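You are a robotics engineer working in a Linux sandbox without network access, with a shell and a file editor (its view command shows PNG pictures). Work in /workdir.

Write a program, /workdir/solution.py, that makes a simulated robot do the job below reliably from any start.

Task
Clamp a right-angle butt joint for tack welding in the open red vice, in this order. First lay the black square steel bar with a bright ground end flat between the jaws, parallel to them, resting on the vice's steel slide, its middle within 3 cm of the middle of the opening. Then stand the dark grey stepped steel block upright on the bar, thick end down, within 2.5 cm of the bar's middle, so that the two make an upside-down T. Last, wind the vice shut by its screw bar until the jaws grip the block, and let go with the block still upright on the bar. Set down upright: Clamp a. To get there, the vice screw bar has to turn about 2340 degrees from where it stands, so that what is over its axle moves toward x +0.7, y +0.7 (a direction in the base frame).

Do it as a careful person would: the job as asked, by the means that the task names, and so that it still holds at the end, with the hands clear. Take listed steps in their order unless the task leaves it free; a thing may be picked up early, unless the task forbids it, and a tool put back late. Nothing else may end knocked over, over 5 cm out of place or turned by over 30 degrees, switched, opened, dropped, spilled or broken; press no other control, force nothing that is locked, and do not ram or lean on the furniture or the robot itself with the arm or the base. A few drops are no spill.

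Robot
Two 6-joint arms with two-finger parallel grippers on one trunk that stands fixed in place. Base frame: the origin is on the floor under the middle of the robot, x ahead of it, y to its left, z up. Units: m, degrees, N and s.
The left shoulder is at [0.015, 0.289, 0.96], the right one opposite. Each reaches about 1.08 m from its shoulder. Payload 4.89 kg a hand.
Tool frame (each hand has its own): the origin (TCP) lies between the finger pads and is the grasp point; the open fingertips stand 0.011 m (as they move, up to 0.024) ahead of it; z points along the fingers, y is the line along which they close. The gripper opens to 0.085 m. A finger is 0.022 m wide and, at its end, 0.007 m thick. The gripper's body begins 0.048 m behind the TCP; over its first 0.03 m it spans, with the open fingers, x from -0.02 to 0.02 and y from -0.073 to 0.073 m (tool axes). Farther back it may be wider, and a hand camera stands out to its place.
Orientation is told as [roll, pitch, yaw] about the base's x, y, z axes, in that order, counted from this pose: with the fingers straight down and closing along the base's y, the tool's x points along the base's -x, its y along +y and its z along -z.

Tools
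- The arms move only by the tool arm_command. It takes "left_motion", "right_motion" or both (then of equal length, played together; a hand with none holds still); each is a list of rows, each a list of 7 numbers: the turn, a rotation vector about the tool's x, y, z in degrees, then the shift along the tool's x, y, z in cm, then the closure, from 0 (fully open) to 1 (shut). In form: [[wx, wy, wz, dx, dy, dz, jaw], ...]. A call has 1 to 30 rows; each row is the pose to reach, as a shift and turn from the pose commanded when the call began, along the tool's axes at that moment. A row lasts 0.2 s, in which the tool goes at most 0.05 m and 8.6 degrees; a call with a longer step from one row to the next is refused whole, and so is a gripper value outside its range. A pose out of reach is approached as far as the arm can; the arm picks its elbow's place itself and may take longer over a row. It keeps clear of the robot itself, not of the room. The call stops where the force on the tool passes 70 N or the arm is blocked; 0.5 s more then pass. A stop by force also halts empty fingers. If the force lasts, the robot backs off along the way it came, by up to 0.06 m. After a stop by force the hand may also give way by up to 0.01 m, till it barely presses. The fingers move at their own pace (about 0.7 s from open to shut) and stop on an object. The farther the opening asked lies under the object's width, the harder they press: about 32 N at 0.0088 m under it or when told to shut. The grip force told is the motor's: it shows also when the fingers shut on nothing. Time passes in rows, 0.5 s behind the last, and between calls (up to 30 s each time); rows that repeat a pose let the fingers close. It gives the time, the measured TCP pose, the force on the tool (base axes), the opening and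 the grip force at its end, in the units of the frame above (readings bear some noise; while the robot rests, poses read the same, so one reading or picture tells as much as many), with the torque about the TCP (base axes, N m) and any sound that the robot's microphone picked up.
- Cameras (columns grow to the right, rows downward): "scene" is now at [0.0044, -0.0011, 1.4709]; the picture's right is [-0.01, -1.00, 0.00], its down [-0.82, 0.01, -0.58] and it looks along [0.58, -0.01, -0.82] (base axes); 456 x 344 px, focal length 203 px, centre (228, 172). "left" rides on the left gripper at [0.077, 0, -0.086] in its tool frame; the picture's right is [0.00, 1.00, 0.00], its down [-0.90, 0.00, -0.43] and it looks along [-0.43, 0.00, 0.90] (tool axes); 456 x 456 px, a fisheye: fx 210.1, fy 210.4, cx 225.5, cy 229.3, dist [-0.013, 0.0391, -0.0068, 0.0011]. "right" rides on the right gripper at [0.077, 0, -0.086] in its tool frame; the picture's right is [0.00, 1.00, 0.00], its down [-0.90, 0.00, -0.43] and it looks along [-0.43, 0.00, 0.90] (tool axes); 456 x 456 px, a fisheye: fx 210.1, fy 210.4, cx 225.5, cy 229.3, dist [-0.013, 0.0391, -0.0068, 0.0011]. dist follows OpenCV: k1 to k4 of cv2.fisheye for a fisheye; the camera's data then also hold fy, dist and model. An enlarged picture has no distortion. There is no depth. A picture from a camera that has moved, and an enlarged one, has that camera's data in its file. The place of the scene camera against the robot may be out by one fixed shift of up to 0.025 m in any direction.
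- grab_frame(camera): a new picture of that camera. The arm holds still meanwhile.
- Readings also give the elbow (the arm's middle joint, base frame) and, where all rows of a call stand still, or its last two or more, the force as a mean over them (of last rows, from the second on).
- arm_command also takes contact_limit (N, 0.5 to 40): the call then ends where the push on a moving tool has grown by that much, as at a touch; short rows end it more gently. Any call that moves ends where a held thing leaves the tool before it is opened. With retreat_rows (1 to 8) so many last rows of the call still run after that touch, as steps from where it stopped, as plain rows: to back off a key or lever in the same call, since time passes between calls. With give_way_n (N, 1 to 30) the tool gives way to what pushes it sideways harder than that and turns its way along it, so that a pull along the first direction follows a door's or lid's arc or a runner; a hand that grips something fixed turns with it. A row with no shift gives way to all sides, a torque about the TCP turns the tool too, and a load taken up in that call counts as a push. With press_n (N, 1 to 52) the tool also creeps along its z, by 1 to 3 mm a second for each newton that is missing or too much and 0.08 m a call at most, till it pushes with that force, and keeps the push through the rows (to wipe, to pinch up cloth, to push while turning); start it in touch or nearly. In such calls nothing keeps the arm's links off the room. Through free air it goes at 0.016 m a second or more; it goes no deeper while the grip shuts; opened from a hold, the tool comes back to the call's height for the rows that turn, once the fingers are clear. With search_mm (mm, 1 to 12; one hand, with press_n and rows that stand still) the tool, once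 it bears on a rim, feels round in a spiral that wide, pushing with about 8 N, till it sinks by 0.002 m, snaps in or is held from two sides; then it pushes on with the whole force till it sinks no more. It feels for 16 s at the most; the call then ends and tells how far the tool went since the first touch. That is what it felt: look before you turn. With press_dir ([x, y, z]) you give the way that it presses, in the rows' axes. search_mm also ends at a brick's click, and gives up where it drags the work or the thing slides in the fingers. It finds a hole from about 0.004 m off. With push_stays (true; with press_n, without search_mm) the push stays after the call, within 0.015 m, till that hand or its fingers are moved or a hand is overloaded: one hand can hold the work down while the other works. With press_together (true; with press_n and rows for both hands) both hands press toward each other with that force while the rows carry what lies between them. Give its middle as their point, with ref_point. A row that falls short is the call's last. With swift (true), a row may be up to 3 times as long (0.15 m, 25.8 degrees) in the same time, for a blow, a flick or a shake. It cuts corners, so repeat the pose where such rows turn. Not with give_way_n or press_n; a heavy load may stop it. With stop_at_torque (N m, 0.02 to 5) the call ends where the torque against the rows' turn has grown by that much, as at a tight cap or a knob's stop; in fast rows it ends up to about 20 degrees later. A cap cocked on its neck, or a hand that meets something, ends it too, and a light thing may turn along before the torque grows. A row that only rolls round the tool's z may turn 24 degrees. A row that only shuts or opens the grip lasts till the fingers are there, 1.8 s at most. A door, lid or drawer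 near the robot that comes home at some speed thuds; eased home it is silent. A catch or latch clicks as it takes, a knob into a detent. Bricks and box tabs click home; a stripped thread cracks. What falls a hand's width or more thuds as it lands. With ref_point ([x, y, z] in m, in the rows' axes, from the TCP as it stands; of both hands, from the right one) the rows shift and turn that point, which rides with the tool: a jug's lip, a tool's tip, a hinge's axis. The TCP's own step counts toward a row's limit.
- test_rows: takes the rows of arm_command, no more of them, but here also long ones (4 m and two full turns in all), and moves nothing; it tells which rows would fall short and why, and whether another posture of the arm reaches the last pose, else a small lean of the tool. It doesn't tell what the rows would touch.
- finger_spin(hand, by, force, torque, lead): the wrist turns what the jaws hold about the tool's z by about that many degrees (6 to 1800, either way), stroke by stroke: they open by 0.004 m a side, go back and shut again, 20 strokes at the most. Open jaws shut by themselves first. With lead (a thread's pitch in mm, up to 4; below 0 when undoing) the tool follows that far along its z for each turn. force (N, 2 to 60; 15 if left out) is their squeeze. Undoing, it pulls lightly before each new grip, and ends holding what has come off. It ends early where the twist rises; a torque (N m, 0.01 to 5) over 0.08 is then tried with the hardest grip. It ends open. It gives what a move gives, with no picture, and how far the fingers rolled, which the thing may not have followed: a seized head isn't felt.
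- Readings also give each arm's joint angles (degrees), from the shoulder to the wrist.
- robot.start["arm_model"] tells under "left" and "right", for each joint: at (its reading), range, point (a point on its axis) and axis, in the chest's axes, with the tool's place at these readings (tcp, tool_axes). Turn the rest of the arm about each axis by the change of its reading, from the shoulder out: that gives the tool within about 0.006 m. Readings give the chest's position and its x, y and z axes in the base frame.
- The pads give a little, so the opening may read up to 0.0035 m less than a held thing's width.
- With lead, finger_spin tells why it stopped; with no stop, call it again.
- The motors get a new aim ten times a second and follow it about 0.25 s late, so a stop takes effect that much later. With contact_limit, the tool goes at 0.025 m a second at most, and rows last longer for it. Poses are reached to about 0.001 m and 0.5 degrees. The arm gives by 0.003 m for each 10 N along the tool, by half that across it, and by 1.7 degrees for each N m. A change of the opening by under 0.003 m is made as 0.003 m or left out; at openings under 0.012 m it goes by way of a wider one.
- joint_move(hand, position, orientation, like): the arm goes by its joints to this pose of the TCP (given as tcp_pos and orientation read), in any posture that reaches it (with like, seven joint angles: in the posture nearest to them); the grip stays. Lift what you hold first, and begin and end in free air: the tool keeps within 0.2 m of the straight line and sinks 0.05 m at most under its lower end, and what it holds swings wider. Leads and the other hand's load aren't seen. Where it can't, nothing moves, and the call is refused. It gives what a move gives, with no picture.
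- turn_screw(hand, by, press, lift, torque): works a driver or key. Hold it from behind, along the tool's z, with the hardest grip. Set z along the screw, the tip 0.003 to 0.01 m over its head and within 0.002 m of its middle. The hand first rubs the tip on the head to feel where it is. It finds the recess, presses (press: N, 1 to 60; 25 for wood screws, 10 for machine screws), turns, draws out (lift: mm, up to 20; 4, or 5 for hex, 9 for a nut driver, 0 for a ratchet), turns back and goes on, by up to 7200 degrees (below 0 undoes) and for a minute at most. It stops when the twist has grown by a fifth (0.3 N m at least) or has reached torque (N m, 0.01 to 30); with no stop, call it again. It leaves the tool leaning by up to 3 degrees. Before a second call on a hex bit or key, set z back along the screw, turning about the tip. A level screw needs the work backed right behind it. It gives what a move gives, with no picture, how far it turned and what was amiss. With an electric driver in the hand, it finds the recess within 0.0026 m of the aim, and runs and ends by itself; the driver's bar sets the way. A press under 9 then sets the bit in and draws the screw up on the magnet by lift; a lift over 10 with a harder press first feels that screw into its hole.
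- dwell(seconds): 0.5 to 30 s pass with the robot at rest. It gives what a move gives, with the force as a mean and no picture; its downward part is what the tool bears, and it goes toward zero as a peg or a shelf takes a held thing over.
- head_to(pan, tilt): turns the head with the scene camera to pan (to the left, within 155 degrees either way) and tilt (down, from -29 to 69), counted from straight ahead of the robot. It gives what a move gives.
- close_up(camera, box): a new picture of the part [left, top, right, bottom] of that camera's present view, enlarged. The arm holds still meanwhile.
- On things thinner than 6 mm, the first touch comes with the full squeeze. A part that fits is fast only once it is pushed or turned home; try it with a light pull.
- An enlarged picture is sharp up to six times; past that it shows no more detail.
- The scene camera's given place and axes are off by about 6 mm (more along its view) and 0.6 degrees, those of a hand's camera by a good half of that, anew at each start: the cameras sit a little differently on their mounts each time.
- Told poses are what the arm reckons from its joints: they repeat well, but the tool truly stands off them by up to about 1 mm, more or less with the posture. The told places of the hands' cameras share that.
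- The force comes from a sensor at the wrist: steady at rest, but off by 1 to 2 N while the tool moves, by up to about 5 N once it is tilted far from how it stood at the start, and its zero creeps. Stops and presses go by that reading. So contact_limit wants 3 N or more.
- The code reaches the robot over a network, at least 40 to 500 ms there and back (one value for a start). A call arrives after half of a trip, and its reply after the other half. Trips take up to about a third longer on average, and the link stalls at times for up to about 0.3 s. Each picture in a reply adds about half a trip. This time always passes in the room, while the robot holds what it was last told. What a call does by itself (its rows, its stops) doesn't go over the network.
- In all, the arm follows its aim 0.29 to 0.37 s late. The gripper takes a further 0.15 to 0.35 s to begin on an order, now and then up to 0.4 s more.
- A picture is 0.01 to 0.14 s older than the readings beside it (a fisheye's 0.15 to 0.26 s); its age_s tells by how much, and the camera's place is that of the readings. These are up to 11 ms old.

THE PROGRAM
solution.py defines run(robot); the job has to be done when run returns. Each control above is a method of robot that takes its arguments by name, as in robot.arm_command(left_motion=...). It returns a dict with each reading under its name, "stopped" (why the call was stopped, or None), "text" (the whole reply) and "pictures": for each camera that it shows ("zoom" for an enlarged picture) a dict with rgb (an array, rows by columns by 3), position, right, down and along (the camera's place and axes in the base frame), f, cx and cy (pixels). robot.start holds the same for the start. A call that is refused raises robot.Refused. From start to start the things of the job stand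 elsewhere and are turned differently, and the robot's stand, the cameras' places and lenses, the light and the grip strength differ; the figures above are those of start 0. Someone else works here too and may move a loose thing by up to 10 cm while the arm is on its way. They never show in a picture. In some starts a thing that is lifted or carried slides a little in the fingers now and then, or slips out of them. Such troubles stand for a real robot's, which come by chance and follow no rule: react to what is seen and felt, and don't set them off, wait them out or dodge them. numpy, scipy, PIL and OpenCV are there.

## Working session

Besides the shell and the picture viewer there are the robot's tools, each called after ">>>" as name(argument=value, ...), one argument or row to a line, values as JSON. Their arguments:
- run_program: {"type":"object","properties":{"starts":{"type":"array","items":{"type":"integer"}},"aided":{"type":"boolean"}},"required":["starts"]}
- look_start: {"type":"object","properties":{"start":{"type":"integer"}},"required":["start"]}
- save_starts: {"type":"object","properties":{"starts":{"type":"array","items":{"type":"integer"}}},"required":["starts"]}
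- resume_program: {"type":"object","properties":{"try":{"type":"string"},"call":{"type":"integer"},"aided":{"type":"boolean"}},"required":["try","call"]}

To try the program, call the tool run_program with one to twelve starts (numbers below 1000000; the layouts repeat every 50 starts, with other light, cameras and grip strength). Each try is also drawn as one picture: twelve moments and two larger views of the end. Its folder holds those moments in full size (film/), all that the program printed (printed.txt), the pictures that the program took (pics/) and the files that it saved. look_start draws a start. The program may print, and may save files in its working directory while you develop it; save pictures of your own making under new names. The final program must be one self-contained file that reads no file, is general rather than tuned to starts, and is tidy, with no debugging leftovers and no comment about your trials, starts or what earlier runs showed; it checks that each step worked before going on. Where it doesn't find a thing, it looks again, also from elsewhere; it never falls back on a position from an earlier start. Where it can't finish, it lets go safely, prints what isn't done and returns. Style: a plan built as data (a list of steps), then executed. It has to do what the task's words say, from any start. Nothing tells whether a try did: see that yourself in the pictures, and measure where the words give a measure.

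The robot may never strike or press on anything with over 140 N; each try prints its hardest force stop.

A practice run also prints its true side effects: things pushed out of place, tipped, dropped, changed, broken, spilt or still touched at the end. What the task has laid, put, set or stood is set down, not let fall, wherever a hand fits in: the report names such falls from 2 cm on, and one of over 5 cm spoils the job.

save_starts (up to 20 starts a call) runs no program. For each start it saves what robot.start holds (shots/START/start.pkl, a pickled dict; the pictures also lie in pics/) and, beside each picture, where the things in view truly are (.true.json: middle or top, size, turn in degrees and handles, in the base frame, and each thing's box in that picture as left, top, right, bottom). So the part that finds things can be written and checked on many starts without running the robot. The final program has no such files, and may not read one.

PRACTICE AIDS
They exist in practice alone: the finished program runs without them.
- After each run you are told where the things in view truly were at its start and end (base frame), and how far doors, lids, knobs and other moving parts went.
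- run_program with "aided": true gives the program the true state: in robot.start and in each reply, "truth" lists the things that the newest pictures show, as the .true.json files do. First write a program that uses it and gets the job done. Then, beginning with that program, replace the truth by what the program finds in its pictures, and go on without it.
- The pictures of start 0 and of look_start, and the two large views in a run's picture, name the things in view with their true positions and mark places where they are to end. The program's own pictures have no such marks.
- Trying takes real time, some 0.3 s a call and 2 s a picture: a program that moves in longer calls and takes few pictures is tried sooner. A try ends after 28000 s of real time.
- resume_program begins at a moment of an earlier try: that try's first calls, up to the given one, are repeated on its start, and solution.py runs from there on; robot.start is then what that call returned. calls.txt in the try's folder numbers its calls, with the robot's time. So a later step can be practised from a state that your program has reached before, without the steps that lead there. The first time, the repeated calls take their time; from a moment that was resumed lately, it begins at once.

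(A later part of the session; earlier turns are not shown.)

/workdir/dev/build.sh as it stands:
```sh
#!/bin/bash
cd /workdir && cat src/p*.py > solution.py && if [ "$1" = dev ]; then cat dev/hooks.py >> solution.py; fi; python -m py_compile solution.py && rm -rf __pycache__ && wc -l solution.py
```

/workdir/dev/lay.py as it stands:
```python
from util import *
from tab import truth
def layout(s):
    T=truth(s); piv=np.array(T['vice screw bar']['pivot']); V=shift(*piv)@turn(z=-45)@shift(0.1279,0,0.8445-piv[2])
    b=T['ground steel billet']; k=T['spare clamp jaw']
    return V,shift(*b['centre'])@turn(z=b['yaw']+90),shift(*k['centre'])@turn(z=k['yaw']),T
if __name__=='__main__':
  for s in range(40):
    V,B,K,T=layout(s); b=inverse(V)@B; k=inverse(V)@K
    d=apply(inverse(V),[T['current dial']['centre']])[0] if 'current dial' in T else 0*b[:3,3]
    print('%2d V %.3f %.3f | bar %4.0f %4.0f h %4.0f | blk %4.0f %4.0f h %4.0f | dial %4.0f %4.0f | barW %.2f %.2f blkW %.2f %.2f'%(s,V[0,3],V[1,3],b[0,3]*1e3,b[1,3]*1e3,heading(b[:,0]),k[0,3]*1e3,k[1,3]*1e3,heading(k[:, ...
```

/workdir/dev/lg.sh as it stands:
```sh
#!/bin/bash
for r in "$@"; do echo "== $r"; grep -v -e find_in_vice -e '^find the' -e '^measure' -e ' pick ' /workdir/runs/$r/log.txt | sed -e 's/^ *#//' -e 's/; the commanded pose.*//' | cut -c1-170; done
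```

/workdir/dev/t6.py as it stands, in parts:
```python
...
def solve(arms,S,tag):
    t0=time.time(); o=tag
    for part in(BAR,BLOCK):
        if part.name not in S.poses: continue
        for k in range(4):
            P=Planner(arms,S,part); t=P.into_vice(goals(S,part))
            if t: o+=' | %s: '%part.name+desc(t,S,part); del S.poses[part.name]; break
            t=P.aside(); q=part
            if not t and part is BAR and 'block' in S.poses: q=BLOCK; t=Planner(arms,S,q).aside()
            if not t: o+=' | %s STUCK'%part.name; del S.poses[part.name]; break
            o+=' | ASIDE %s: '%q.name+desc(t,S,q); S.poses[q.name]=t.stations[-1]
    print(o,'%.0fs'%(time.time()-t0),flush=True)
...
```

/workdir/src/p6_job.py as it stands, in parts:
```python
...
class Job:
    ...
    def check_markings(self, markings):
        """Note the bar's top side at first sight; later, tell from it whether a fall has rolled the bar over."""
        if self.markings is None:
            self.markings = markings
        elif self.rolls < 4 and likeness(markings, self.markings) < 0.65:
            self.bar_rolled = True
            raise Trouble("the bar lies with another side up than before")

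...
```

```bash
cd /workdir; sed -i 's/likeness(markings, self.markings) < 0.65/likeness(markings, self.markings) < 0.6/' src/p6_job.py; cd dev; sed -i 's/P.aside()/P.aside(np.eye(4))/; s/S,q).aside()/S,q).aside(np.eye(4))/' t6.py
(OMP_NUM_THREADS=1 python t6.py $(seq 0 2 39) > a.txt 2>&1 &  OMP_NUM_THREADS=1 python t6.py $(seq 1 2 39) > b.txt 2>&1; wait); sort -n a.txt b.txt | sed -e 's/hold/H/g; s/goal([^)]*)//g; s/lean/L/g' | cut -c1-260
```

```text
0 | ASIDE bar: r h90 L14 H(0,33,3,t-14) via(240,30) hi-30  c13 | bar: r h-90 L0 H(0,33,-5,t0) via(210,30) hi117  c-10 | block: l h-31 L0 H(0,36,0,t0) via(90,150) hi150  c-8 24s
1 | bar: r h-90 L0 H(0,33,-5,t0) via(210,60) hi117  c-10 | block: r h117 L0 H(0,36,0,t0) via(90,150) hi150  c-6 12s
2 | ASIDE bar: r h-90 L16 H(0,33,6,t0) via(210,210) hi-30  c-15 | bar: r h-90 L0 H(0,33,-5,t0) via(90,150) hi117  c-11 | block: l h-41 L0 H(0,36,0,t0) via(90,150) hi150  c-5 24s
3 | bar: r h-90 L0 H(0,33,-5,t0) via(150,150) hi117  c-10 | block: l h-83 L0 H(0,36,0,t0) via(90,150) hi150  c-8 12s
4 | bar: r h-90 L8 H(0,33,-5,t0) via(90,150) hi117  c12 | block: r h138 L0 H(0,36,0,t0) via(90,150) hi150  c-6 9s
5 | ASIDE bar: r h-88 L21 H(0,33,3,t14) via(180,240) hi-30  c35 | bar: r h-90 L0 H(0,33,-5,t0) via(90,150) hi117  c-11 | block: l h88 L0 H(0,36,0,t0) via(90,150) hi150  c0 23s
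6 | ASIDE bar: r h90 L14 H(0,33,3,t-14) via(240,-0) hi-30  c14 | bar: r h-90 L0 H(0,33,-5,t0) via(210,-0) hi117  c-10 | block: r h49 L16 H(0,36,0,t0) via(90,150) hi150  c18 23s
7 | bar: r h-90 L0 H(0,33,-5,t0) via(210,30) hi117  c-11 | block: l h-21 L8 H(0,36,0,t0) via(90,150) hi150  c11 6s
8 | ASIDE bar: r h-90 L16 H(0,33,6,t0) via(240,90) hi-30  c-7 | bar: r h-90 L8 H(0,33,-5,t0) via(210,60) hi117  c3 | block: r h166 L0 H(0,36,0,t0) via(90,150) hi150  c-13 23s
9 | bar: l h-90 L0 H(0,33,-5,t0) via(90,150) hi117  c-16 | block: l h-23 L0 H(0,36,0,t0) via(90,150) hi150  c-8 9s
10 | bar: r h-90 L0 H(0,33,-5,t0) via(120,150) hi117  c-11 | block: l h60 L0 H(0,36,0,t0) via(90,150) hi150  c-9 12s
11 | ASIDE bar: r h-90 L25 H(0,33,6,t0) via(180,150) hi-30  c10 | bar: l h-45 L0 H(0,33,-5,t0) via(90,150) hi117  c-10 | block: l h75 L0 H(0,36,0,t0) via(90,150) hi150  c-4 26s
12 | bar: r h90 L8 H(0,33,-5,t0) via(90,150) hi117  c-1 | block: l h54 L35 H(0,36,0,t0) via(90,150) hi150  c53 9s
13 | bar: r h-90 L8 H(0,33,-5,t0) via(90,150) hi117  c19 | block: l h17 L0 H(0,36,0,t0) via(90,150) hi150  c-3 8s
14 | bar: l h-90 L0 H(0,33,-5,t0) via(90,150) hi117  c-15 | block: l h-53 L0 H(0,36,0,t0) via(90,150) hi150  c-1 8s
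15 | bar: l h-90 L0 H(0,33,-5,t0) via(90,150) hi117  c-12 | block: l h16 L0 H(0,36,0,t0) via(90,150) hi150  c-1 10s
16 | bar: r h-90 L0 H(0,33,-5,t0) via(90,150) hi117  c-12 | ASIDE block: l h49 L8 H(0,30,7,t0) via(90,210) hi-30  c-5 | block: l h-41 L0 H(0,36,0,t0) via(90,150) hi150  c-10 16s
17 | bar: r h90 L0 H(0,33,-5,t0) via(210,-0) hi117  c5 | block: l h23 L0 H(0,36,0,t0) via(90,150) hi150  c-5 7s
18 | bar: r h-90 L0 H(0,33,-5,t0) via(90,150) hi117  c-15 | block: l h14 L16 H(0,36,0,t0) via(90,150) hi150  c23 7s
19 | bar: r h-90 L0 H(0,33,-5,t0) via(210,0) hi117  c-10 | block: l h84 L0 H(0,36,0,t0) via(90,150) hi150  c-8 11s
20 | bar: r h-90 L0 H(0,33,-5,t0) via(90,150) hi117  c-13 | block: l h37 L0 H(0,36,0,t0) via(90,150) hi150  c-5 10s
21 | bar: r h-90 L0 H(0,33,-5,t0) via(90,150) hi117  c-13 | block: l h67 L0 H(0,36,0,t0) via(90,150) hi150  c-5 15s
22 | bar: r h-90 L8 H(0,33,-5,t0) via(90,150) hi117  c49 | block: l h20 L8 H(0,36,0,t0) via(90,150) hi150  c4 8s
23 | ASIDE bar: r h-90 L45 H(0,33,-5,t0) via(150,210) hi-30  c48 | bar: r h-90 L0 H(0,33,-5,t0) via(90,150) hi117  c-13 | block: l h7 L0 H(0,36,0,t0) via(90,150) hi150  c-4 23s
24 | bar: r h-90 L0 H(0,33,-5,t0) via(90,150) hi117  c-10 | block: l h78 L16 H(0,36,-7,t0) via(90,150) hi150  c36 12s
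25 | bar: r h90 L8 H(0,33,-5,t0) via(180,120) hi117  c22 | block: r h144 L0 H(0,36,0,t0) via(90,150) hi150  c-12 10s
26 | bar: r h-90 L8 H(0,33,-5,t0) via(90,150) hi117  c23 | block: l h62 L0 H(0,36,0,t0) via(90,150) hi150  c-3 10s
27 | bar: r h90 L0 H(0,33,-5,t0) via(210,30) hi117  c-9 | ASIDE block: l h32 L8 H(0,30,7,t0) via(90,300) hi-30  c-12 | block: l h-58 L0 H(0,36,0,t0) via(90,150) hi150  c-5 15s
28 | bar: r h90 L8 H(0,33,-5,t0) via(210,-0) hi117  c33 | block: l h-19 L0 H(0,36,0,t0) via(90,150) hi150  c-13 9s
29 | bar: r h-90 L0 H(0,33,-5,t0) via(90,150) hi117  c-12 | ASIDE block: l h12 L16 H(0,30,7,t0) via(90,180) hi-30  c7 | block: l h-78 L0 H(0,36,0,t0) via(90,150) hi150  c-9 15s
30 | ASIDE bar: r h-90 L25 H(0,33,6,t0) via(150,210) hi-30  c2 | bar: r h-90 L0 H(0,33,-5,t0) via(90,150) hi117  c-13 | block: r h-177 L0 H(0,36,0,t0) via(90,150) hi150  c-10 32s
31 | ASIDE bar: l h-90 L16 H(0,33,6,t0) via(120,210) hi-30  c0 | bar: l h-90 L0 H(0,33,-5,t0) via(90,150) hi117  c-14 | block: l h-47 L0 H(0,36,0,t0) via(90,150) hi150  c-6 30s
32 | bar: l h90 L0 H(0,33,-5,t0) via(90,240) hi117  c-4 | block: l h-68 L0 H(0,36,0,t0) via(90,150) hi150  c-7 10s
33 | bar: l h-90 L0 H(0,33,-5,t0) via(120,150) hi117  c-5 | block: l h-27 L0 H(0,36,0,t0) via(90,150) hi150  c-11 13s
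34 | ASIDE bar: r h-90 L35 H(0,33,6,t0) via(150,210) hi-30  c20 | bar: r h-90 L0 H(0,33,-5,t0) via(90,150) hi117  c-13 | block: l h67 L0 H(0,36,0,t0) via(90,150) hi150  c-0 27s
35 | bar: l h-90 L0 H(0,33,-5,t0) via(90,150) hi117  c-6 | block: l h-21 L16 H(0,36,0,t0) via(90,150) hi150  c29 6s
36 | bar: r h-90 L0 H(0,33,-5,t0) via(210,30) hi117  c-10 | block: r h-68 L8 H(0,36,0,t0) via(90,150) hi150  c7 12s
37 | bar: r h-90 L0 H(0,33,-5,t0) via(210,30) hi117  c-11 | block: l h129 L0 H(0,36,0,t0) via(90,150) hi150  c6 9s
38 | ASIDE bar: r h-90 L0 H(-34,33,-5,t0) via(210,0) hi-5  c26 | bar: r h-90 L0 H(0,33,-5,t0) via(210,0) hi117  c-11 | block: l h65 L0 H(0,36,0,t0) via(90,150) hi150  c-10 32s
39 | bar: r h-90 L0 H(0,33,-5,t0) via(90,150) hi117  c-13 | block: l h-4 L8 H(0,36,0,t0) via(90,150) hi150  c8 10s
```

```bash
cd /workdir; dev/build.sh dev
```

```text
1274 solution.py
```

>>> run_program(
  starts=[20,15,14,38,1,2,5,16],
  aided=true,
)

```text
start 20: the program ran to its end; ended at 484 s after 239 calls; force stops 0; side effects: none; picture: runs/013_start20/film.png
truly, at the start (base frame, m): ground steel billet middle [0.776, -0.159, 0.736], turned -45.0 degrees; vice jaw middle [0.544, -0.077, 0.79], slid to 0.07 (shut 0.0, open 0.08); spare clamp jaw middle [0.86, 0.082, 0.763], turned 172.0 degrees; vice screw bar middle [0.491, -0.025, 0.766], turned to 4200.0 degrees (shut 0.0, open 200.0); current dial middle [0.846, -0.407, 0.83], turned to 0.0 degrees (shut 0.0, open 180.0); welder power switch middle [0.916, -0.336, 0.83], turned to 0.0 degrees (shut 0.0, open 90.0)
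truly, at the end (base frame, m): ground steel billet middle [0.584, -0.117, 0.798], turned -46.0 degrees; vice jaw middle [0.573, -0.106, 0.79], slid to 0.0295 (shut 0.0, open 0.08); spare clamp jaw middle [0.582, -0.115, 0.858], turned 135.0 degrees; vice screw bar middle [0.52, -0.053, 0.766], turned to 1770.1 degrees (shut 0.0, open 200.0)
truly, parts that move: vice jaw slides from 0 (shut) to 80 (open) mm: 70 at the start, 29.5 to 70 on the way, 29.5 at the end; vice screw bar turns from 0 (shut) to 200 (open) degrees: 4200 at the start, 1770.1 to 4200 on the way, 1770.1 at the end; current dial turns from 0 (shut) to 180 (open) degrees: 0 at the start, 0 to 0 on the way, 0 at the end; welder power switch turns from 0 (shut) to 90 (open) degrees: 0 at the start, 0 to 0 on the way, 0 at the end; welding tool arm slides from 0 (shut) to 68 (open) mm: -0 at the start, -0 to -0 on the way, -0 at the end; welding arm outer link turns from 0 (shut) to -200 (open) degrees: 0 at the start, 0 to 0 on the way, 0 at the end; torch trigger slides from 0 (shut) to 6 (open) mm: -0 at the start, -0 to -0 on the way, -0 at the end
  stopped in row 5 (right hand): the held thing left the tool; the commanded pose is now the measured one
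The joint is clamped.

start 15: the program ran to its end; ended at 756 s after 409 calls; force stops 0; side effects: billet tipped; billet was dropped, not set down; picture: runs/013_start15/film.png
truly, at the start (base frame, m): ground steel billet middle [0.801, -0.076, 0.736], turned -45.0 degrees; vice jaw middle [0.473, -0.077, 0.79], slid to 0.07 (shut 0.0, open 0.08); spare clamp jaw middle [0.913, 0.156, 0.763], turned -29.0 degrees; vice screw bar middle [0.421, -0.025, 0.766], turned to 4200.0 degrees (shut 0.0, open 200.0); current dial middle [0.775, -0.407, 0.83], turned to 0.0 degrees (shut 0.0, open 180.0); welder power switch middle [0.846, -0.336, 0.83], turned to 0.0 degrees (shut 0.0, open 90.0); hand welding shield middle [0.955, -0.53, 1.039], turned -135.0 degrees
truly, at the end (base frame, m): ground steel billet middle [0.836, -0.088, 0.736], turned 52.0 degrees; vice jaw middle [0.473, -0.077, 0.79], slid to 0.07 (shut 0.0, open 0.08); spare clamp jaw middle [0.913, 0.156, 0.763], turned -29.0 degrees; vice screw bar middle [0.421, -0.025, 0.766], turned to 4200.0 degrees (shut 0.0, open 200.0)
truly, parts that move: vice jaw slides from 0 (shut) to 80 (open) mm: 70 at the start, 70 to 70 on the way, 70 at the end; vice screw bar turns from 0 (shut) to 200 (open) degrees: 4200 at the start, 4200 to 4200 on the way, 4200 at the end; current dial turns from 0 (shut) to 180 (open) degrees: 0 at the start, 0 to 0 on the way, 0 at the end; welder power switch turns from 0 (shut) to 90 (open) degrees: 0 at the start, 0 to 0 on the way, 0 at the end; welding tool arm slides from 0 (shut) to 68 (open) mm: -0 at the start, -0 to -0 on the way, -0 at the end; welding arm outer link turns from 0 (shut) to -200 (open) degrees: 0 at the start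, 0 to 0 on the way, 0 at the end; torch trigger slides from 0 (shut) to 6 (open) mm: -0 at the start, -0 to -0 on the way, -0 at the end
  stopped in row 10 (left hand): the held thing left the tool; the commanded pose is now the measured one
  the bar lies with another side up than before
  no hand can turn the bar over
  no hand can turn the bar over
  no hand can turn the bar over
  no hand can turn the bar over
  no hand can turn the bar over
  no hand can turn the bar over
  no hand can turn the bar over
  no hand can turn the bar over
Not done: turn a bar back that has rolled over; lay the bar on the slide; draw the bar to the moving jaw; stand the block on the bar; wind the vice shut on the block

start 14: the program ran to its end; ended at 459 s after 189 calls; force stops 0; side effects: none; picture: runs/013_start14/film.png
truly, at the start (base frame, m): ground steel billet middle [0.782, -0.058, 0.736], turned -45.0 degrees; vice jaw middle [0.544, -0.077, 0.79], slid to 0.07 (shut 0.0, open 0.08); spare clamp jaw middle [0.887, 0.142, 0.763], turned 82.0 degrees; vice screw bar middle [0.491, -0.025, 0.766], turned to 4200.0 degrees (shut 0.0, open 200.0); current dial middle [0.846, -0.407, 0.83], turned to 0.0 degrees (shut 0.0, open 180.0); welder power switch middle [0.916, -0.336, 0.83], turned to 0.0 degrees (shut 0.0, open 90.0)
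truly, at the end (base frame, m): ground steel billet middle [0.584, -0.116, 0.798], turned -46.0 degrees; vice jaw middle [0.573, -0.106, 0.79], slid to 0.0295 (shut 0.0, open 0.08); spare clamp jaw middle [0.582, -0.115, 0.858], turned 135.0 degrees; vice screw bar middle [0.52, -0.053, 0.766], turned to 1770.3 degrees (shut 0.0, open 200.0)
truly, parts that move: vice jaw slides from 0 (shut) to 80 (open) mm: 70 at the start, 29.5 to 70 on the way, 29.5 at the end; vice screw bar turns from 0 (shut) to 200 (open) degrees: 4200 at the start, 1770.3 to 4200 on the way, 1770.3 at the end; current dial turns from 0 (shut) to 180 (open) degrees: 0 at the start, 0 to 0 on the way, 0 at the end; welder power switch turns from 0 (shut) to 90 (open) degrees: 0 at the start, 0 to 0 on the way, 0 at the end; welding tool arm slides from 0 (shut) to 68 (open) mm: -0 at the start, -0 to -0 on the way, -0 at the end; welding arm outer link turns from 0 (shut) to -200 (open) degrees: 0 at the start, 0 to 0 on the way, 0 at the end; torch trigger slides from 0 (shut) to 6 (open) mm: -0 at the start, -0 to -0 on the way, -0 at the end
The joint is clamped.

start 38: the program ran to its end; ended at 1035 s after 480 calls; force stops 0; side effects: billet tipped; picture: runs/013_start38/film.png
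truly, at the start (base frame, m): ground steel billet middle [0.642, -0.286, 0.736], turned -45.0 degrees; vice jaw middle [0.509, -0.113, 0.79], slid to 0.07 (shut 0.0, open 0.08); spare clamp jaw middle [0.738, -0.138, 0.763], turned 20.0 degrees; vice screw bar middle [0.456, -0.06, 0.766], turned to 4200.0 degrees (shut 0.0, open 200.0); current dial middle [0.811, -0.443, 0.83], turned to 0.0 degrees (shut 0.0, open 180.0); welder power switch middle [0.881, -0.372, 0.83], turned to 0.0 degrees (shut 0.0, open 90.0)
truly, at the end (base frame, m): ground steel billet middle [0.68, -0.287, 0.736], turned -97.0 degrees; vice jaw middle [0.509, -0.113, 0.79], slid to 0.07 (shut 0.0, open 0.08); spare clamp jaw middle [0.738, -0.138, 0.763], turned 20.0 degrees; vice screw bar middle [0.456, -0.06, 0.766], turned to 4200.0 degrees (shut 0.0, open 200.0)
truly, parts that move: vice jaw slides from 0 (shut) to 80 (open) mm: 70 at the start, 70 to 70 on the way, 70 at the end; vice screw bar turns from 0 (shut) to 200 (open) degrees: 4200 at the start, 4200 to 4200 on the way, 4200 at the end; current dial turns from 0 (shut) to 180 (open) degrees: 0 at the start, 0 to 0 on the way, 0 at the end; welder power switch turns from 0 (shut) to 90 (open) degrees: 0 at the start, 0 to 0 on the way, 0 at the end; welding tool arm slides from 0 (shut) to 68 (open) mm: -0 at the start, -0 to -0 on the way, -0 at the end; welding arm outer link turns from 0 (shut) to -200 (open) degrees: 0 at the start, 0 to 0 on the way, 0 at the end
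  stopped in row 6 (right hand): the held thing left the tool; the commanded pose is now the measured one
  stopped in row 6 (right hand): the held thing left the tool; the commanded pose is now the measured one
  the bar lies with another side up than before
  no hand can turn the bar over
  no hand can turn the bar over
  no hand can turn the bar over
  no hand can turn the bar over
  no hand can turn the bar over
  no hand can turn the bar over
  no hand can turn the bar over
  no hand can turn the bar over
Not done: turn a bar back that has rolled over; lay the bar on the slide; draw the bar to the moving jaw; stand the block on the bar; wind the vice shut on the block

start 1: the program ran to its end; ended at 457 s after 198 calls; force stops 0; side effects: none; picture: runs/013_start1/film.png
truly, at the start (base frame, m): ground steel billet middle [0.77, -0.215, 0.736], turned -45.0 degrees; vice jaw middle [0.509, -0.042, 0.79], slid to 0.07 (shut 0.0, open 0.08); spare clamp jaw middle [0.812, 0.047, 0.763], turned 72.0 degrees; vice screw bar middle [0.456, 0.011, 0.766], turned to 4200.0 degrees (shut 0.0, open 200.0); current dial middle [0.811, -0.372, 0.83], turned to 0.0 degrees (shut 0.0, open 180.0); hand welding shield middle [0.99, -0.495, 1.039], turned -135.0 degrees; welder power switch middle [0.881, -0.301, 0.83], turned to 0.0 degrees (shut 0.0, open 90.0)
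truly, at the end (base frame, m): ground steel billet middle [0.549, -0.082, 0.798], turned -45.0 degrees; vice jaw middle [0.537, -0.071, 0.79], slid to 0.0295 (shut 0.0, open 0.08); spare clamp jaw middle [0.548, -0.079, 0.858], turned 135.0 degrees; vice screw bar middle [0.485, -0.018, 0.766], turned to 1770.0 degrees (shut 0.0, open 200.0)
truly, parts that move: vice jaw slides from 0 (shut) to 80 (open) mm: 70 at the start, 29.5 to 70 on the way, 29.5 at the end; vice screw bar turns from 0 (shut) to 200 (open) degrees: 4200 at the start, 1770 to 4200 on the way, 1770 at the end; current dial turns from 0 (shut) to 180 (open) degrees: 0 at the start, 0 to 0 on the way, 0 at the end; welder power switch turns from 0 (shut) to 90 (open) degrees: 0 at the start, 0 to 0 on the way, 0 at the end; welding tool arm slides from 0 (shut) to 68 (open) mm: -0 at the start, -0 to -0 on the way, -0 at the end; welding arm outer link turns from 0 (shut) to -200 (open) degrees: 0 at the start, 0 to 0 on the way, 0 at the end; torch trigger slides from 0 (shut) to 6 (open) mm: -0 at the start, -0 to -0 on the way, -0 at the end
The joint is clamped.

start 2: the program ran to its end; ended at 526 s after 243 calls; force stops 0; side effects: none; picture: runs/013_start2/film.png
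truly, at the start (base frame, m): ground steel billet middle [0.906, -0.077, 0.736], turned -45.0 degrees; vice jaw middle [0.509, -0.042, 0.79], slid to 0.07 (shut 0.0, open 0.08); spare clamp jaw middle [0.857, 0.074, 0.763], turned 94.0 degrees; vice screw bar middle [0.456, 0.011, 0.766], turned to 4200.0 degrees (shut 0.0, open 200.0); current dial middle [0.811, -0.372, 0.83], turned to 0.0 degrees (shut 0.0, open 180.0); welder power switch middle [0.881, -0.301, 0.83], turned to 0.0 degrees (shut 0.0, open 90.0)
truly, at the end (base frame, m): ground steel billet middle [0.549, -0.082, 0.798], turned -46.0 degrees; vice jaw middle [0.537, -0.071, 0.79], slid to 0.0295 (shut 0.0, open 0.08); spare clamp jaw middle [0.546, -0.08, 0.858], turned 135.0 degrees; vice screw bar middle [0.485, -0.018, 0.766], turned to 1770.7 degrees (shut 0.0, open 200.0)
truly, parts that move: vice jaw slides from 0 (shut) to 80 (open) mm: 70 at the start, 29.5 to 70 on the way, 29.5 at the end; vice screw bar turns from 0 (shut) to 200 (open) degrees: 4200 at the start, 1770.7 to 4200 on the way, 1770.7 at the end; current dial turns from 0 (shut) to 180 (open) degrees: 0 at the start, 0 to 0 on the way, 0 at the end; welder power switch turns from 0 (shut) to 90 (open) degrees: 0 at the start, 0 to 0 on the way, 0 at the end; welding tool arm slides from 0 (shut) to 68 (open) mm: -0 at the start, -0 to -0 on the way, -0 at the end; welding arm outer link turns from 0 (shut) to -200 (open) degrees: 0 at the start, 0 to 0 on the way, 0 at the end; torch trigger slides from 0 (shut) to 6 (open) mm: -0 at the start, -0 to -0 on the way, -0 at the end
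  stopped in row 3 (right hand): the held thing left the tool; the commanded pose is now the measured one
The joint is clamped.

start 5: the program ran to its end; ended at 495 s after 215 calls; force stops 0; side effects: none; picture: runs/013_start5/film.png
truly, at the start (base frame, m): ground steel billet middle [0.98, -0.074, 0.736], turned -45.0 degrees; vice jaw middle [0.509, -0.113, 0.79], slid to 0.07 (shut 0.0, open 0.08); spare clamp jaw middle [0.836, 0.097, 0.763], turned 43.0 degrees; vice screw bar middle [0.456, -0.06, 0.766], turned to 4200.0 degrees (shut 0.0, open 200.0); current dial middle [0.811, -0.443, 0.83], turned to 0.0 degrees (shut 0.0, open 180.0); welder power switch middle [0.881, -0.372, 0.83], turned to 0.0 degrees (shut 0.0, open 90.0)
truly, at the end (base frame, m): ground steel billet middle [0.548, -0.151, 0.798], turned -45.0 degrees; vice jaw middle [0.537, -0.141, 0.79], slid to 0.0295 (shut 0.0, open 0.08); spare clamp jaw middle [0.547, -0.15, 0.858], turned -45.0 degrees; vice screw bar middle [0.485, -0.089, 0.766], turned to 1772.2 degrees (shut 0.0, open 200.0)
truly, parts that move: vice jaw slides from 0 (shut) to 80 (open) mm: 70 at the start, 29.5 to 70 on the way, 29.5 at the end; vice screw bar turns from 0 (shut) to 200 (open) degrees: 4200 at the start, 1772.2 to 4200 on the way, 1772.2 at the end; current dial turns from 0 (shut) to 180 (open) degrees: 0 at the start, 0 to 0 on the way, 0 at the end; welder power switch turns from 0 (shut) to 90 (open) degrees: 0 at the start, 0 to 0 on the way, 0 at the end; welding tool arm slides from 0 (shut) to 68 (open) mm: -0 at the start, -0 to -0 on the way, -0 at the end; welding arm outer link turns from 0 (shut) to -200 (open) degrees: 0 at the start, 0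 to 0 on the way, 0 at the end; torch trigger slides from 0 (shut) to 6 (open) mm: -0 at the start, -0 to -0 on the way, -0 at the end
The joint is clamped.

start 16: the program ran to its end; ended at 412 s after 195 calls; force stops 0; side effects: none; picture: runs/013_start16/film.png
truly, at the start (base frame, m): ground steel billet middle [0.781, -0.185, 0.736], turned -45.0 degrees; vice jaw middle [0.544, -0.077, 0.79], slid to 0.07 (shut 0.0, open 0.08); spare clamp jaw middle [0.97, 0.187, 0.763], turned -86.0 degrees; vice screw bar middle [0.491, -0.025, 0.766], turned to 4200.0 degrees (shut 0.0, open 200.0); current dial middle [0.846, -0.407, 0.83], turned to 0.0 degrees (shut 0.0, open 180.0)
truly, at the end (base frame, m): ground steel billet middle [0.585, -0.117, 0.798], turned -46.0 degrees; vice jaw middle [0.573, -0.106, 0.79], slid to 0.0295 (shut 0.0, open 0.08); spare clamp jaw middle [0.583, -0.115, 0.858], turned -45.0 degrees; vice screw bar middle [0.52, -0.053, 0.766], turned to 1769.6 degrees (shut 0.0, open 200.0)
truly, parts that move: vice jaw slides from 0 (shut) to 80 (open) mm: 70 at the start, 29.5 to 70 on the way, 29.5 at the end; vice screw bar turns from 0 (shut) to 200 (open) degrees: 4200 at the start, 1769.6 to 4200 on the way, 1769.6 at the end; current dial turns from 0 (shut) to 180 (open) degrees: 0 at the start, 0 to 0 on the way, 0 at the end; welder power switch turns from 0 (shut) to 90 (open) degrees: 0 at the start, 0 to 0 on the way, 0 at the end; welding tool arm slides from 0 (shut) to 68 (open) mm: -0 at the start, -0 to -0 on the way, -0 at the end; welding arm outer link turns from 0 (shut) to -200 (open) degrees: 0 at the start, 0 to 0 on the way, 0 at the end; torch trigger slides from 0 (shut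) to 6 (open) mm: -0 at the start, -0 to -0 on the way, -0 at the end
The joint is clamped.
```

```bash
cd /workdir; dev/lg.sh 013_start15 013_start38 013_start20 013_start2 | grep -v -e 'turn a bar back' -e 'no hand can' | cut -c1-150 | awk '!/inspect gap 7.*\{\}/' | head -120
```

```text
== 013_start15
t63 c51 vice 10 (522.1,-126.4,845.9 h-45 t0) gap 71.6 sup 0.88
lay the bar on the slide
t87 c68 survey 4 {'block': '(77.1,475.2,-81.0 h16 t0)', 'bar': '(161.9,232.0,-108.0 h90 t0)'}
t96 c70 plan bar left h-90 lean0 hold(0,33,-5,t0) via(90,150) hi146 goal(-36,0) c-12
t120 c81 picked bar 0.0328 22.5
t125 c83 STOP at (59.6,38.5,67.0 h90 t180) [ 0.6 -0.2 -0.4] 0.0
  stopped in row 10 (left hand): the held thing left the tool
lay the bar on the slide
t177 c118 survey 4 {'block': '(77.2,475.1,-81.0 h15 t0)', 'bar': '(195.0,248.8,-108.0 h147 t0)'}
t188 c120 plan bar right h-33 lean0 hold(0,33,-5,t0) via(90,150) hi146 goal(-36,0) c-7
t204 c127 likeness 0.30
  the bar lies with another side up than before
t255 c162 survey 4 {'block': '(77.2,475.1,-81.0 h15 t0)', 'bar': '(194.9,248.9,-108.0 h147 t0)'}
t265 c163 plan bar none
t317 c195 survey 4 {'bar': '(194.8,248.8,-108.0 h147 t0)', 'block': '(77.0,474.8,-81.0 h15 t0)'}
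t328 c196 plan bar none
t385 c228 survey 4 {'bar': '(195.0,248.8,-108.0 h147 t0)', 'block': '(77.2,475.1,-81.0 h15 t0)'}
t396 c229 plan bar none
t451 c261 survey 4 {'block': '(77.1,475.0,-81.0 h15 t0)', 'bar': '(195.0,248.8,-108.0 h147 t0)'}
t460 c262 plan bar none
t514 c294 survey 4 {'block': '(77.1,475.2,-81.0 h15 t0)', 'bar': '(195.0,248.9,-108.0 h148 t0)'}
t525 c295 plan bar none
t580 c327 survey 4 {'bar': '(195.0,248.6,-108.0 h147 t0)', 'block': '(77.1,474.7,-81.0 h16 t0)'}
t592 c328 plan bar none
t649 c360 survey 4 {'block': '(77.1,475.0,-81.0 h16 t0)', 'bar': '(195.0,248.8,-108.0 h147 t0)'}
t660 c361 plan bar none
t714 c393 survey 4 {'block': '(77.1,474.8,-81.0 h16 t0)', 'bar': '(195.0,248.7,-108.0 h148 t0)'}
t724 c394 plan bar none
t756 c409 end
== 013_start38
t70 c53 vice 10 (557.4,-162.6,845.5 h-45 t0) gap 71.5 sup 0.76
lay the bar on the slide
t97 c70 survey 4 {'bar': '(146.7,-28.6,-108.0 h90 t0)', 'block': '(110.5,143.8,-81.0 h66 t0)'}
t108 c71 plan bar none
t108 c72 plan bar right h-90 lean0 hold(-34,33,-5,t0) via(210,0) hi5 goal(210,0) c24
t143 c83 picked bar 0.0328 29.8
t148 c85 lower -0.6 [ 0.4  0.2 -5.4] 0.0328
t160 c92 plan bar right h90 lean0 hold(0,33,-5,t0) via(210,0) hi146 goal(-36,0) c-11
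t183 c103 picked bar 0.0328 30.1
t186 c105 STOP at (196.1,-0.2,67.0 h-90 t180) [ 0.7 -0.3  0. ] 0.0
  stopped in row 6 (right hand): the held thing left the tool
lay the bar on the slide
t241 c140 survey 4 {'block': '(110.4,143.8,-81.0 h66 t0)', 'bar': '(153.5,-1.1,-108.0 h90 t0)'}
t252 c141 plan bar none
t252 c142 plan bar right h-90 lean14 hold(0,33,3,t-14) via(210,0) hi30 goal(210,0) c47
t294 c153 picked bar 0.0352 30.0
t296 c154 STOP at (216.1,-0.6,-58.1 h90 t166) [1.1 0.6 1.1] 0.0
  stopped in row 6 (right hand): the held thing left the tool
lay the bar on the slide
t355 c189 survey 4 {'bar': '(174.9,-1.8,-108.0 h90 t0)', 'block': '(110.6,143.9,-81.0 h66 t0)'}
t366 c191 plan bar right h-90 lean0 hold(0,33,-5,t0) via(210,0) hi146 goal(-36,0) c-9
t381 c198 likeness -0.10
  the bar lies with another side up than before
t438 c233 survey 4 {'bar': '(175.1,-2.0,-108.0 h90 t0)', 'block': '(110.5,143.6,-81.0 h66 t0)'}
t447 c234 plan bar none
t513 c266 survey 4 {'bar': '(175.0,-1.8,-108.0 h90 t0)', 'block': '(110.6,143.9,-81.0 h66 t0)'}
t525 c267 plan bar none
t592 c299 survey 4 {'bar': '(175.0,-1.9,-108.0 h90 t0)', 'block': '(110.6,143.8,-81.0 h66 t0)'}
t603 c300 plan bar none
t670 c332 survey 4 {'bar': '(175.0,-2.0,-108.0 h90 t0)', 'block': '(110.6,143.7,-81.0 h66 t0)'}
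t682 c333 plan bar none
t754 c365 survey 4 {'bar': '(175.1,-1.9,-108.0 h90 t0)', 'block': '(110.6,143.8,-81.0 h66 t0)'}
t767 c366 plan bar none
t829 c398 survey 4 {'bar': '(175.0,-2.2,-108.0 h90 t0)', 'block': '(110.7,143.7,-81.0 h66 t0)'}
t840 c399 plan bar none
t906 c431 survey 4 {'bar': '(174.9,-1.8,-108.0 h90 t0)', 'block': '(110.5,143.7,-81.0 h66 t0)'}
t917 c432 plan bar none
t981 c464 survey 4 {'bar': '(175.0,-2.0,-108.0 h90 t0)', 'block': '(110.5,143.6,-81.0 h66 t0)'}
t992 c465 plan bar none
t1035 c480 end
== 013_start20
t63 c51 vice 10 (593.2,-126.1,845.5 h-45 t0) gap 71.4 sup 0.86
lay the bar on the slide
t88 c68 survey 4 {'block': '(40.3,336.1,-81.0 h-143 t0)', 'bar': '(150.8,107.2,-108.0 h90 t0)'}
t98 c70 plan bar right h90 lean0 hold(0,33,-5,t0) via(90,150) hi146 goal(-36,0) c-13
t121 c81 picked bar 0.0328 44.8
t125 c83 STOP at (89.8,151.1,67.8 h-90 t180) [-0.6 -0.1  0.6] 0.0
  stopped in row 5 (right hand): the held thing left the tool
lay the bar on the slide
t178 c118 survey 4 {'block': '(40.2,336.4,-81.0 h-143 t0)', 'bar': '(88.3,151.1,-108.0 h90 t0)'}
t188 c120 plan bar left h-90 lean0 hold(0,33,-5,t0) via(90,150) hi146 goal(-36,0) c-16
t205 c127 likeness 0.90
t213 c131 picked bar 0.0328 44.3
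t224 c136 lower 0.6 [-0.9  0.  -5.6] 0.0328
test_rows left hand would fall short: row 3 (row 3: joint 6 at its end (1 is at the shoulder); short by 0.014 m and 104.0 degrees; another posture of 
t240 c148 inspect gap 71.4 {'bar': '(-35.6,-0.8,-47.0 h90 t1)'}
draw the bar to the moving jaw
t250 c152 lower -1.0 [-0.3  0.   0.6] 0.0
t272 c166 inspect gap 71.4 {'bar': '(-53.1,0.1,-47.6 h89 t1)'}
stand the block on the bar
t279 c170 plan block left h37 lean0 hold(0,36,0,t0) via(90,150) hi180 goal(-50,0) c-5
t301 c181 picked block 0.036 43.9
t315 c186 lower 3.6 [-0.3 -0.2 -5. ] 0.036
t334 c201 inspect gap 71.4 {'bar': '(-53.0,-0.1,-47.3 h89 t1)', 'block': '(-49.9,0.1,12.8 h-179 t1)'}
wind the vice shut on the block
t477 c236 inspect gap 31.9 {'bar': '(-12.8,0.3,-46.5 h88 t1)', 'block': '(-14.8,0.1,13.0 h-179 t1)'}
The joint is clamped.
t484 c239 end
== 013_start2
t75 c51 vice 10 (558.2,-90.7,845.1 h-45 t0) gap 71.6 sup 0.88
lay the bar on the slide
t102 c68 survey 4 {'block': '(94.5,328.5,-81.0 h138 t0)', 'bar': '(235.2,257.4,-108.0 h90 t0)'}
t113 c70 plan bar right h-90 lean8 hold(0,33,-9,t0) via(90,150) hi147 goal(-36,0) c98
t138 c81 picked bar 0.0325 24.4
t139 c82 STOP at (236.0,252.6,-46.5 h90 t172) [0.4 0.  0.2] 0.0
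  stopped in row 3 (right hand): the held thing left the tool
lay the bar on the slide
t196 c117 survey 4 {'block': '(94.7,328.3,-81.0 h138 t0)', 'bar': '(236.4,256.7,-108.0 h90 t0)'}
t208 c119 plan bar right h-90 lean8 hold(0,33,-5,t0) via(90,150) hi147 goal(-36,0) c30
t225 c126 likeness 0.99
t233 c130 picked bar 0.0328 24.8
t246 c135 lower 1.8 [-1.   0.2 -5.5] 0.0328
t275 c153 inspect gap 71.6 {'bar': '(-35.5,0.0,-46.7 h90 t1)'}
draw the bar to the moving jaw
t286 c157 lower -1.0 [-0.7 -0.1  0.9] 0.0
t308 c171 inspect gap 71.6 {'bar': '(-53.4,0.2,-46.3 h89 t1)'}
stand the block on the bar
t316 c175 plan block left h-42 lean0 hold(0,36,0,t0) via(90,150) hi180 goal(-51,0) c-5
t340 c186 picked block 0.0361 25.5
```

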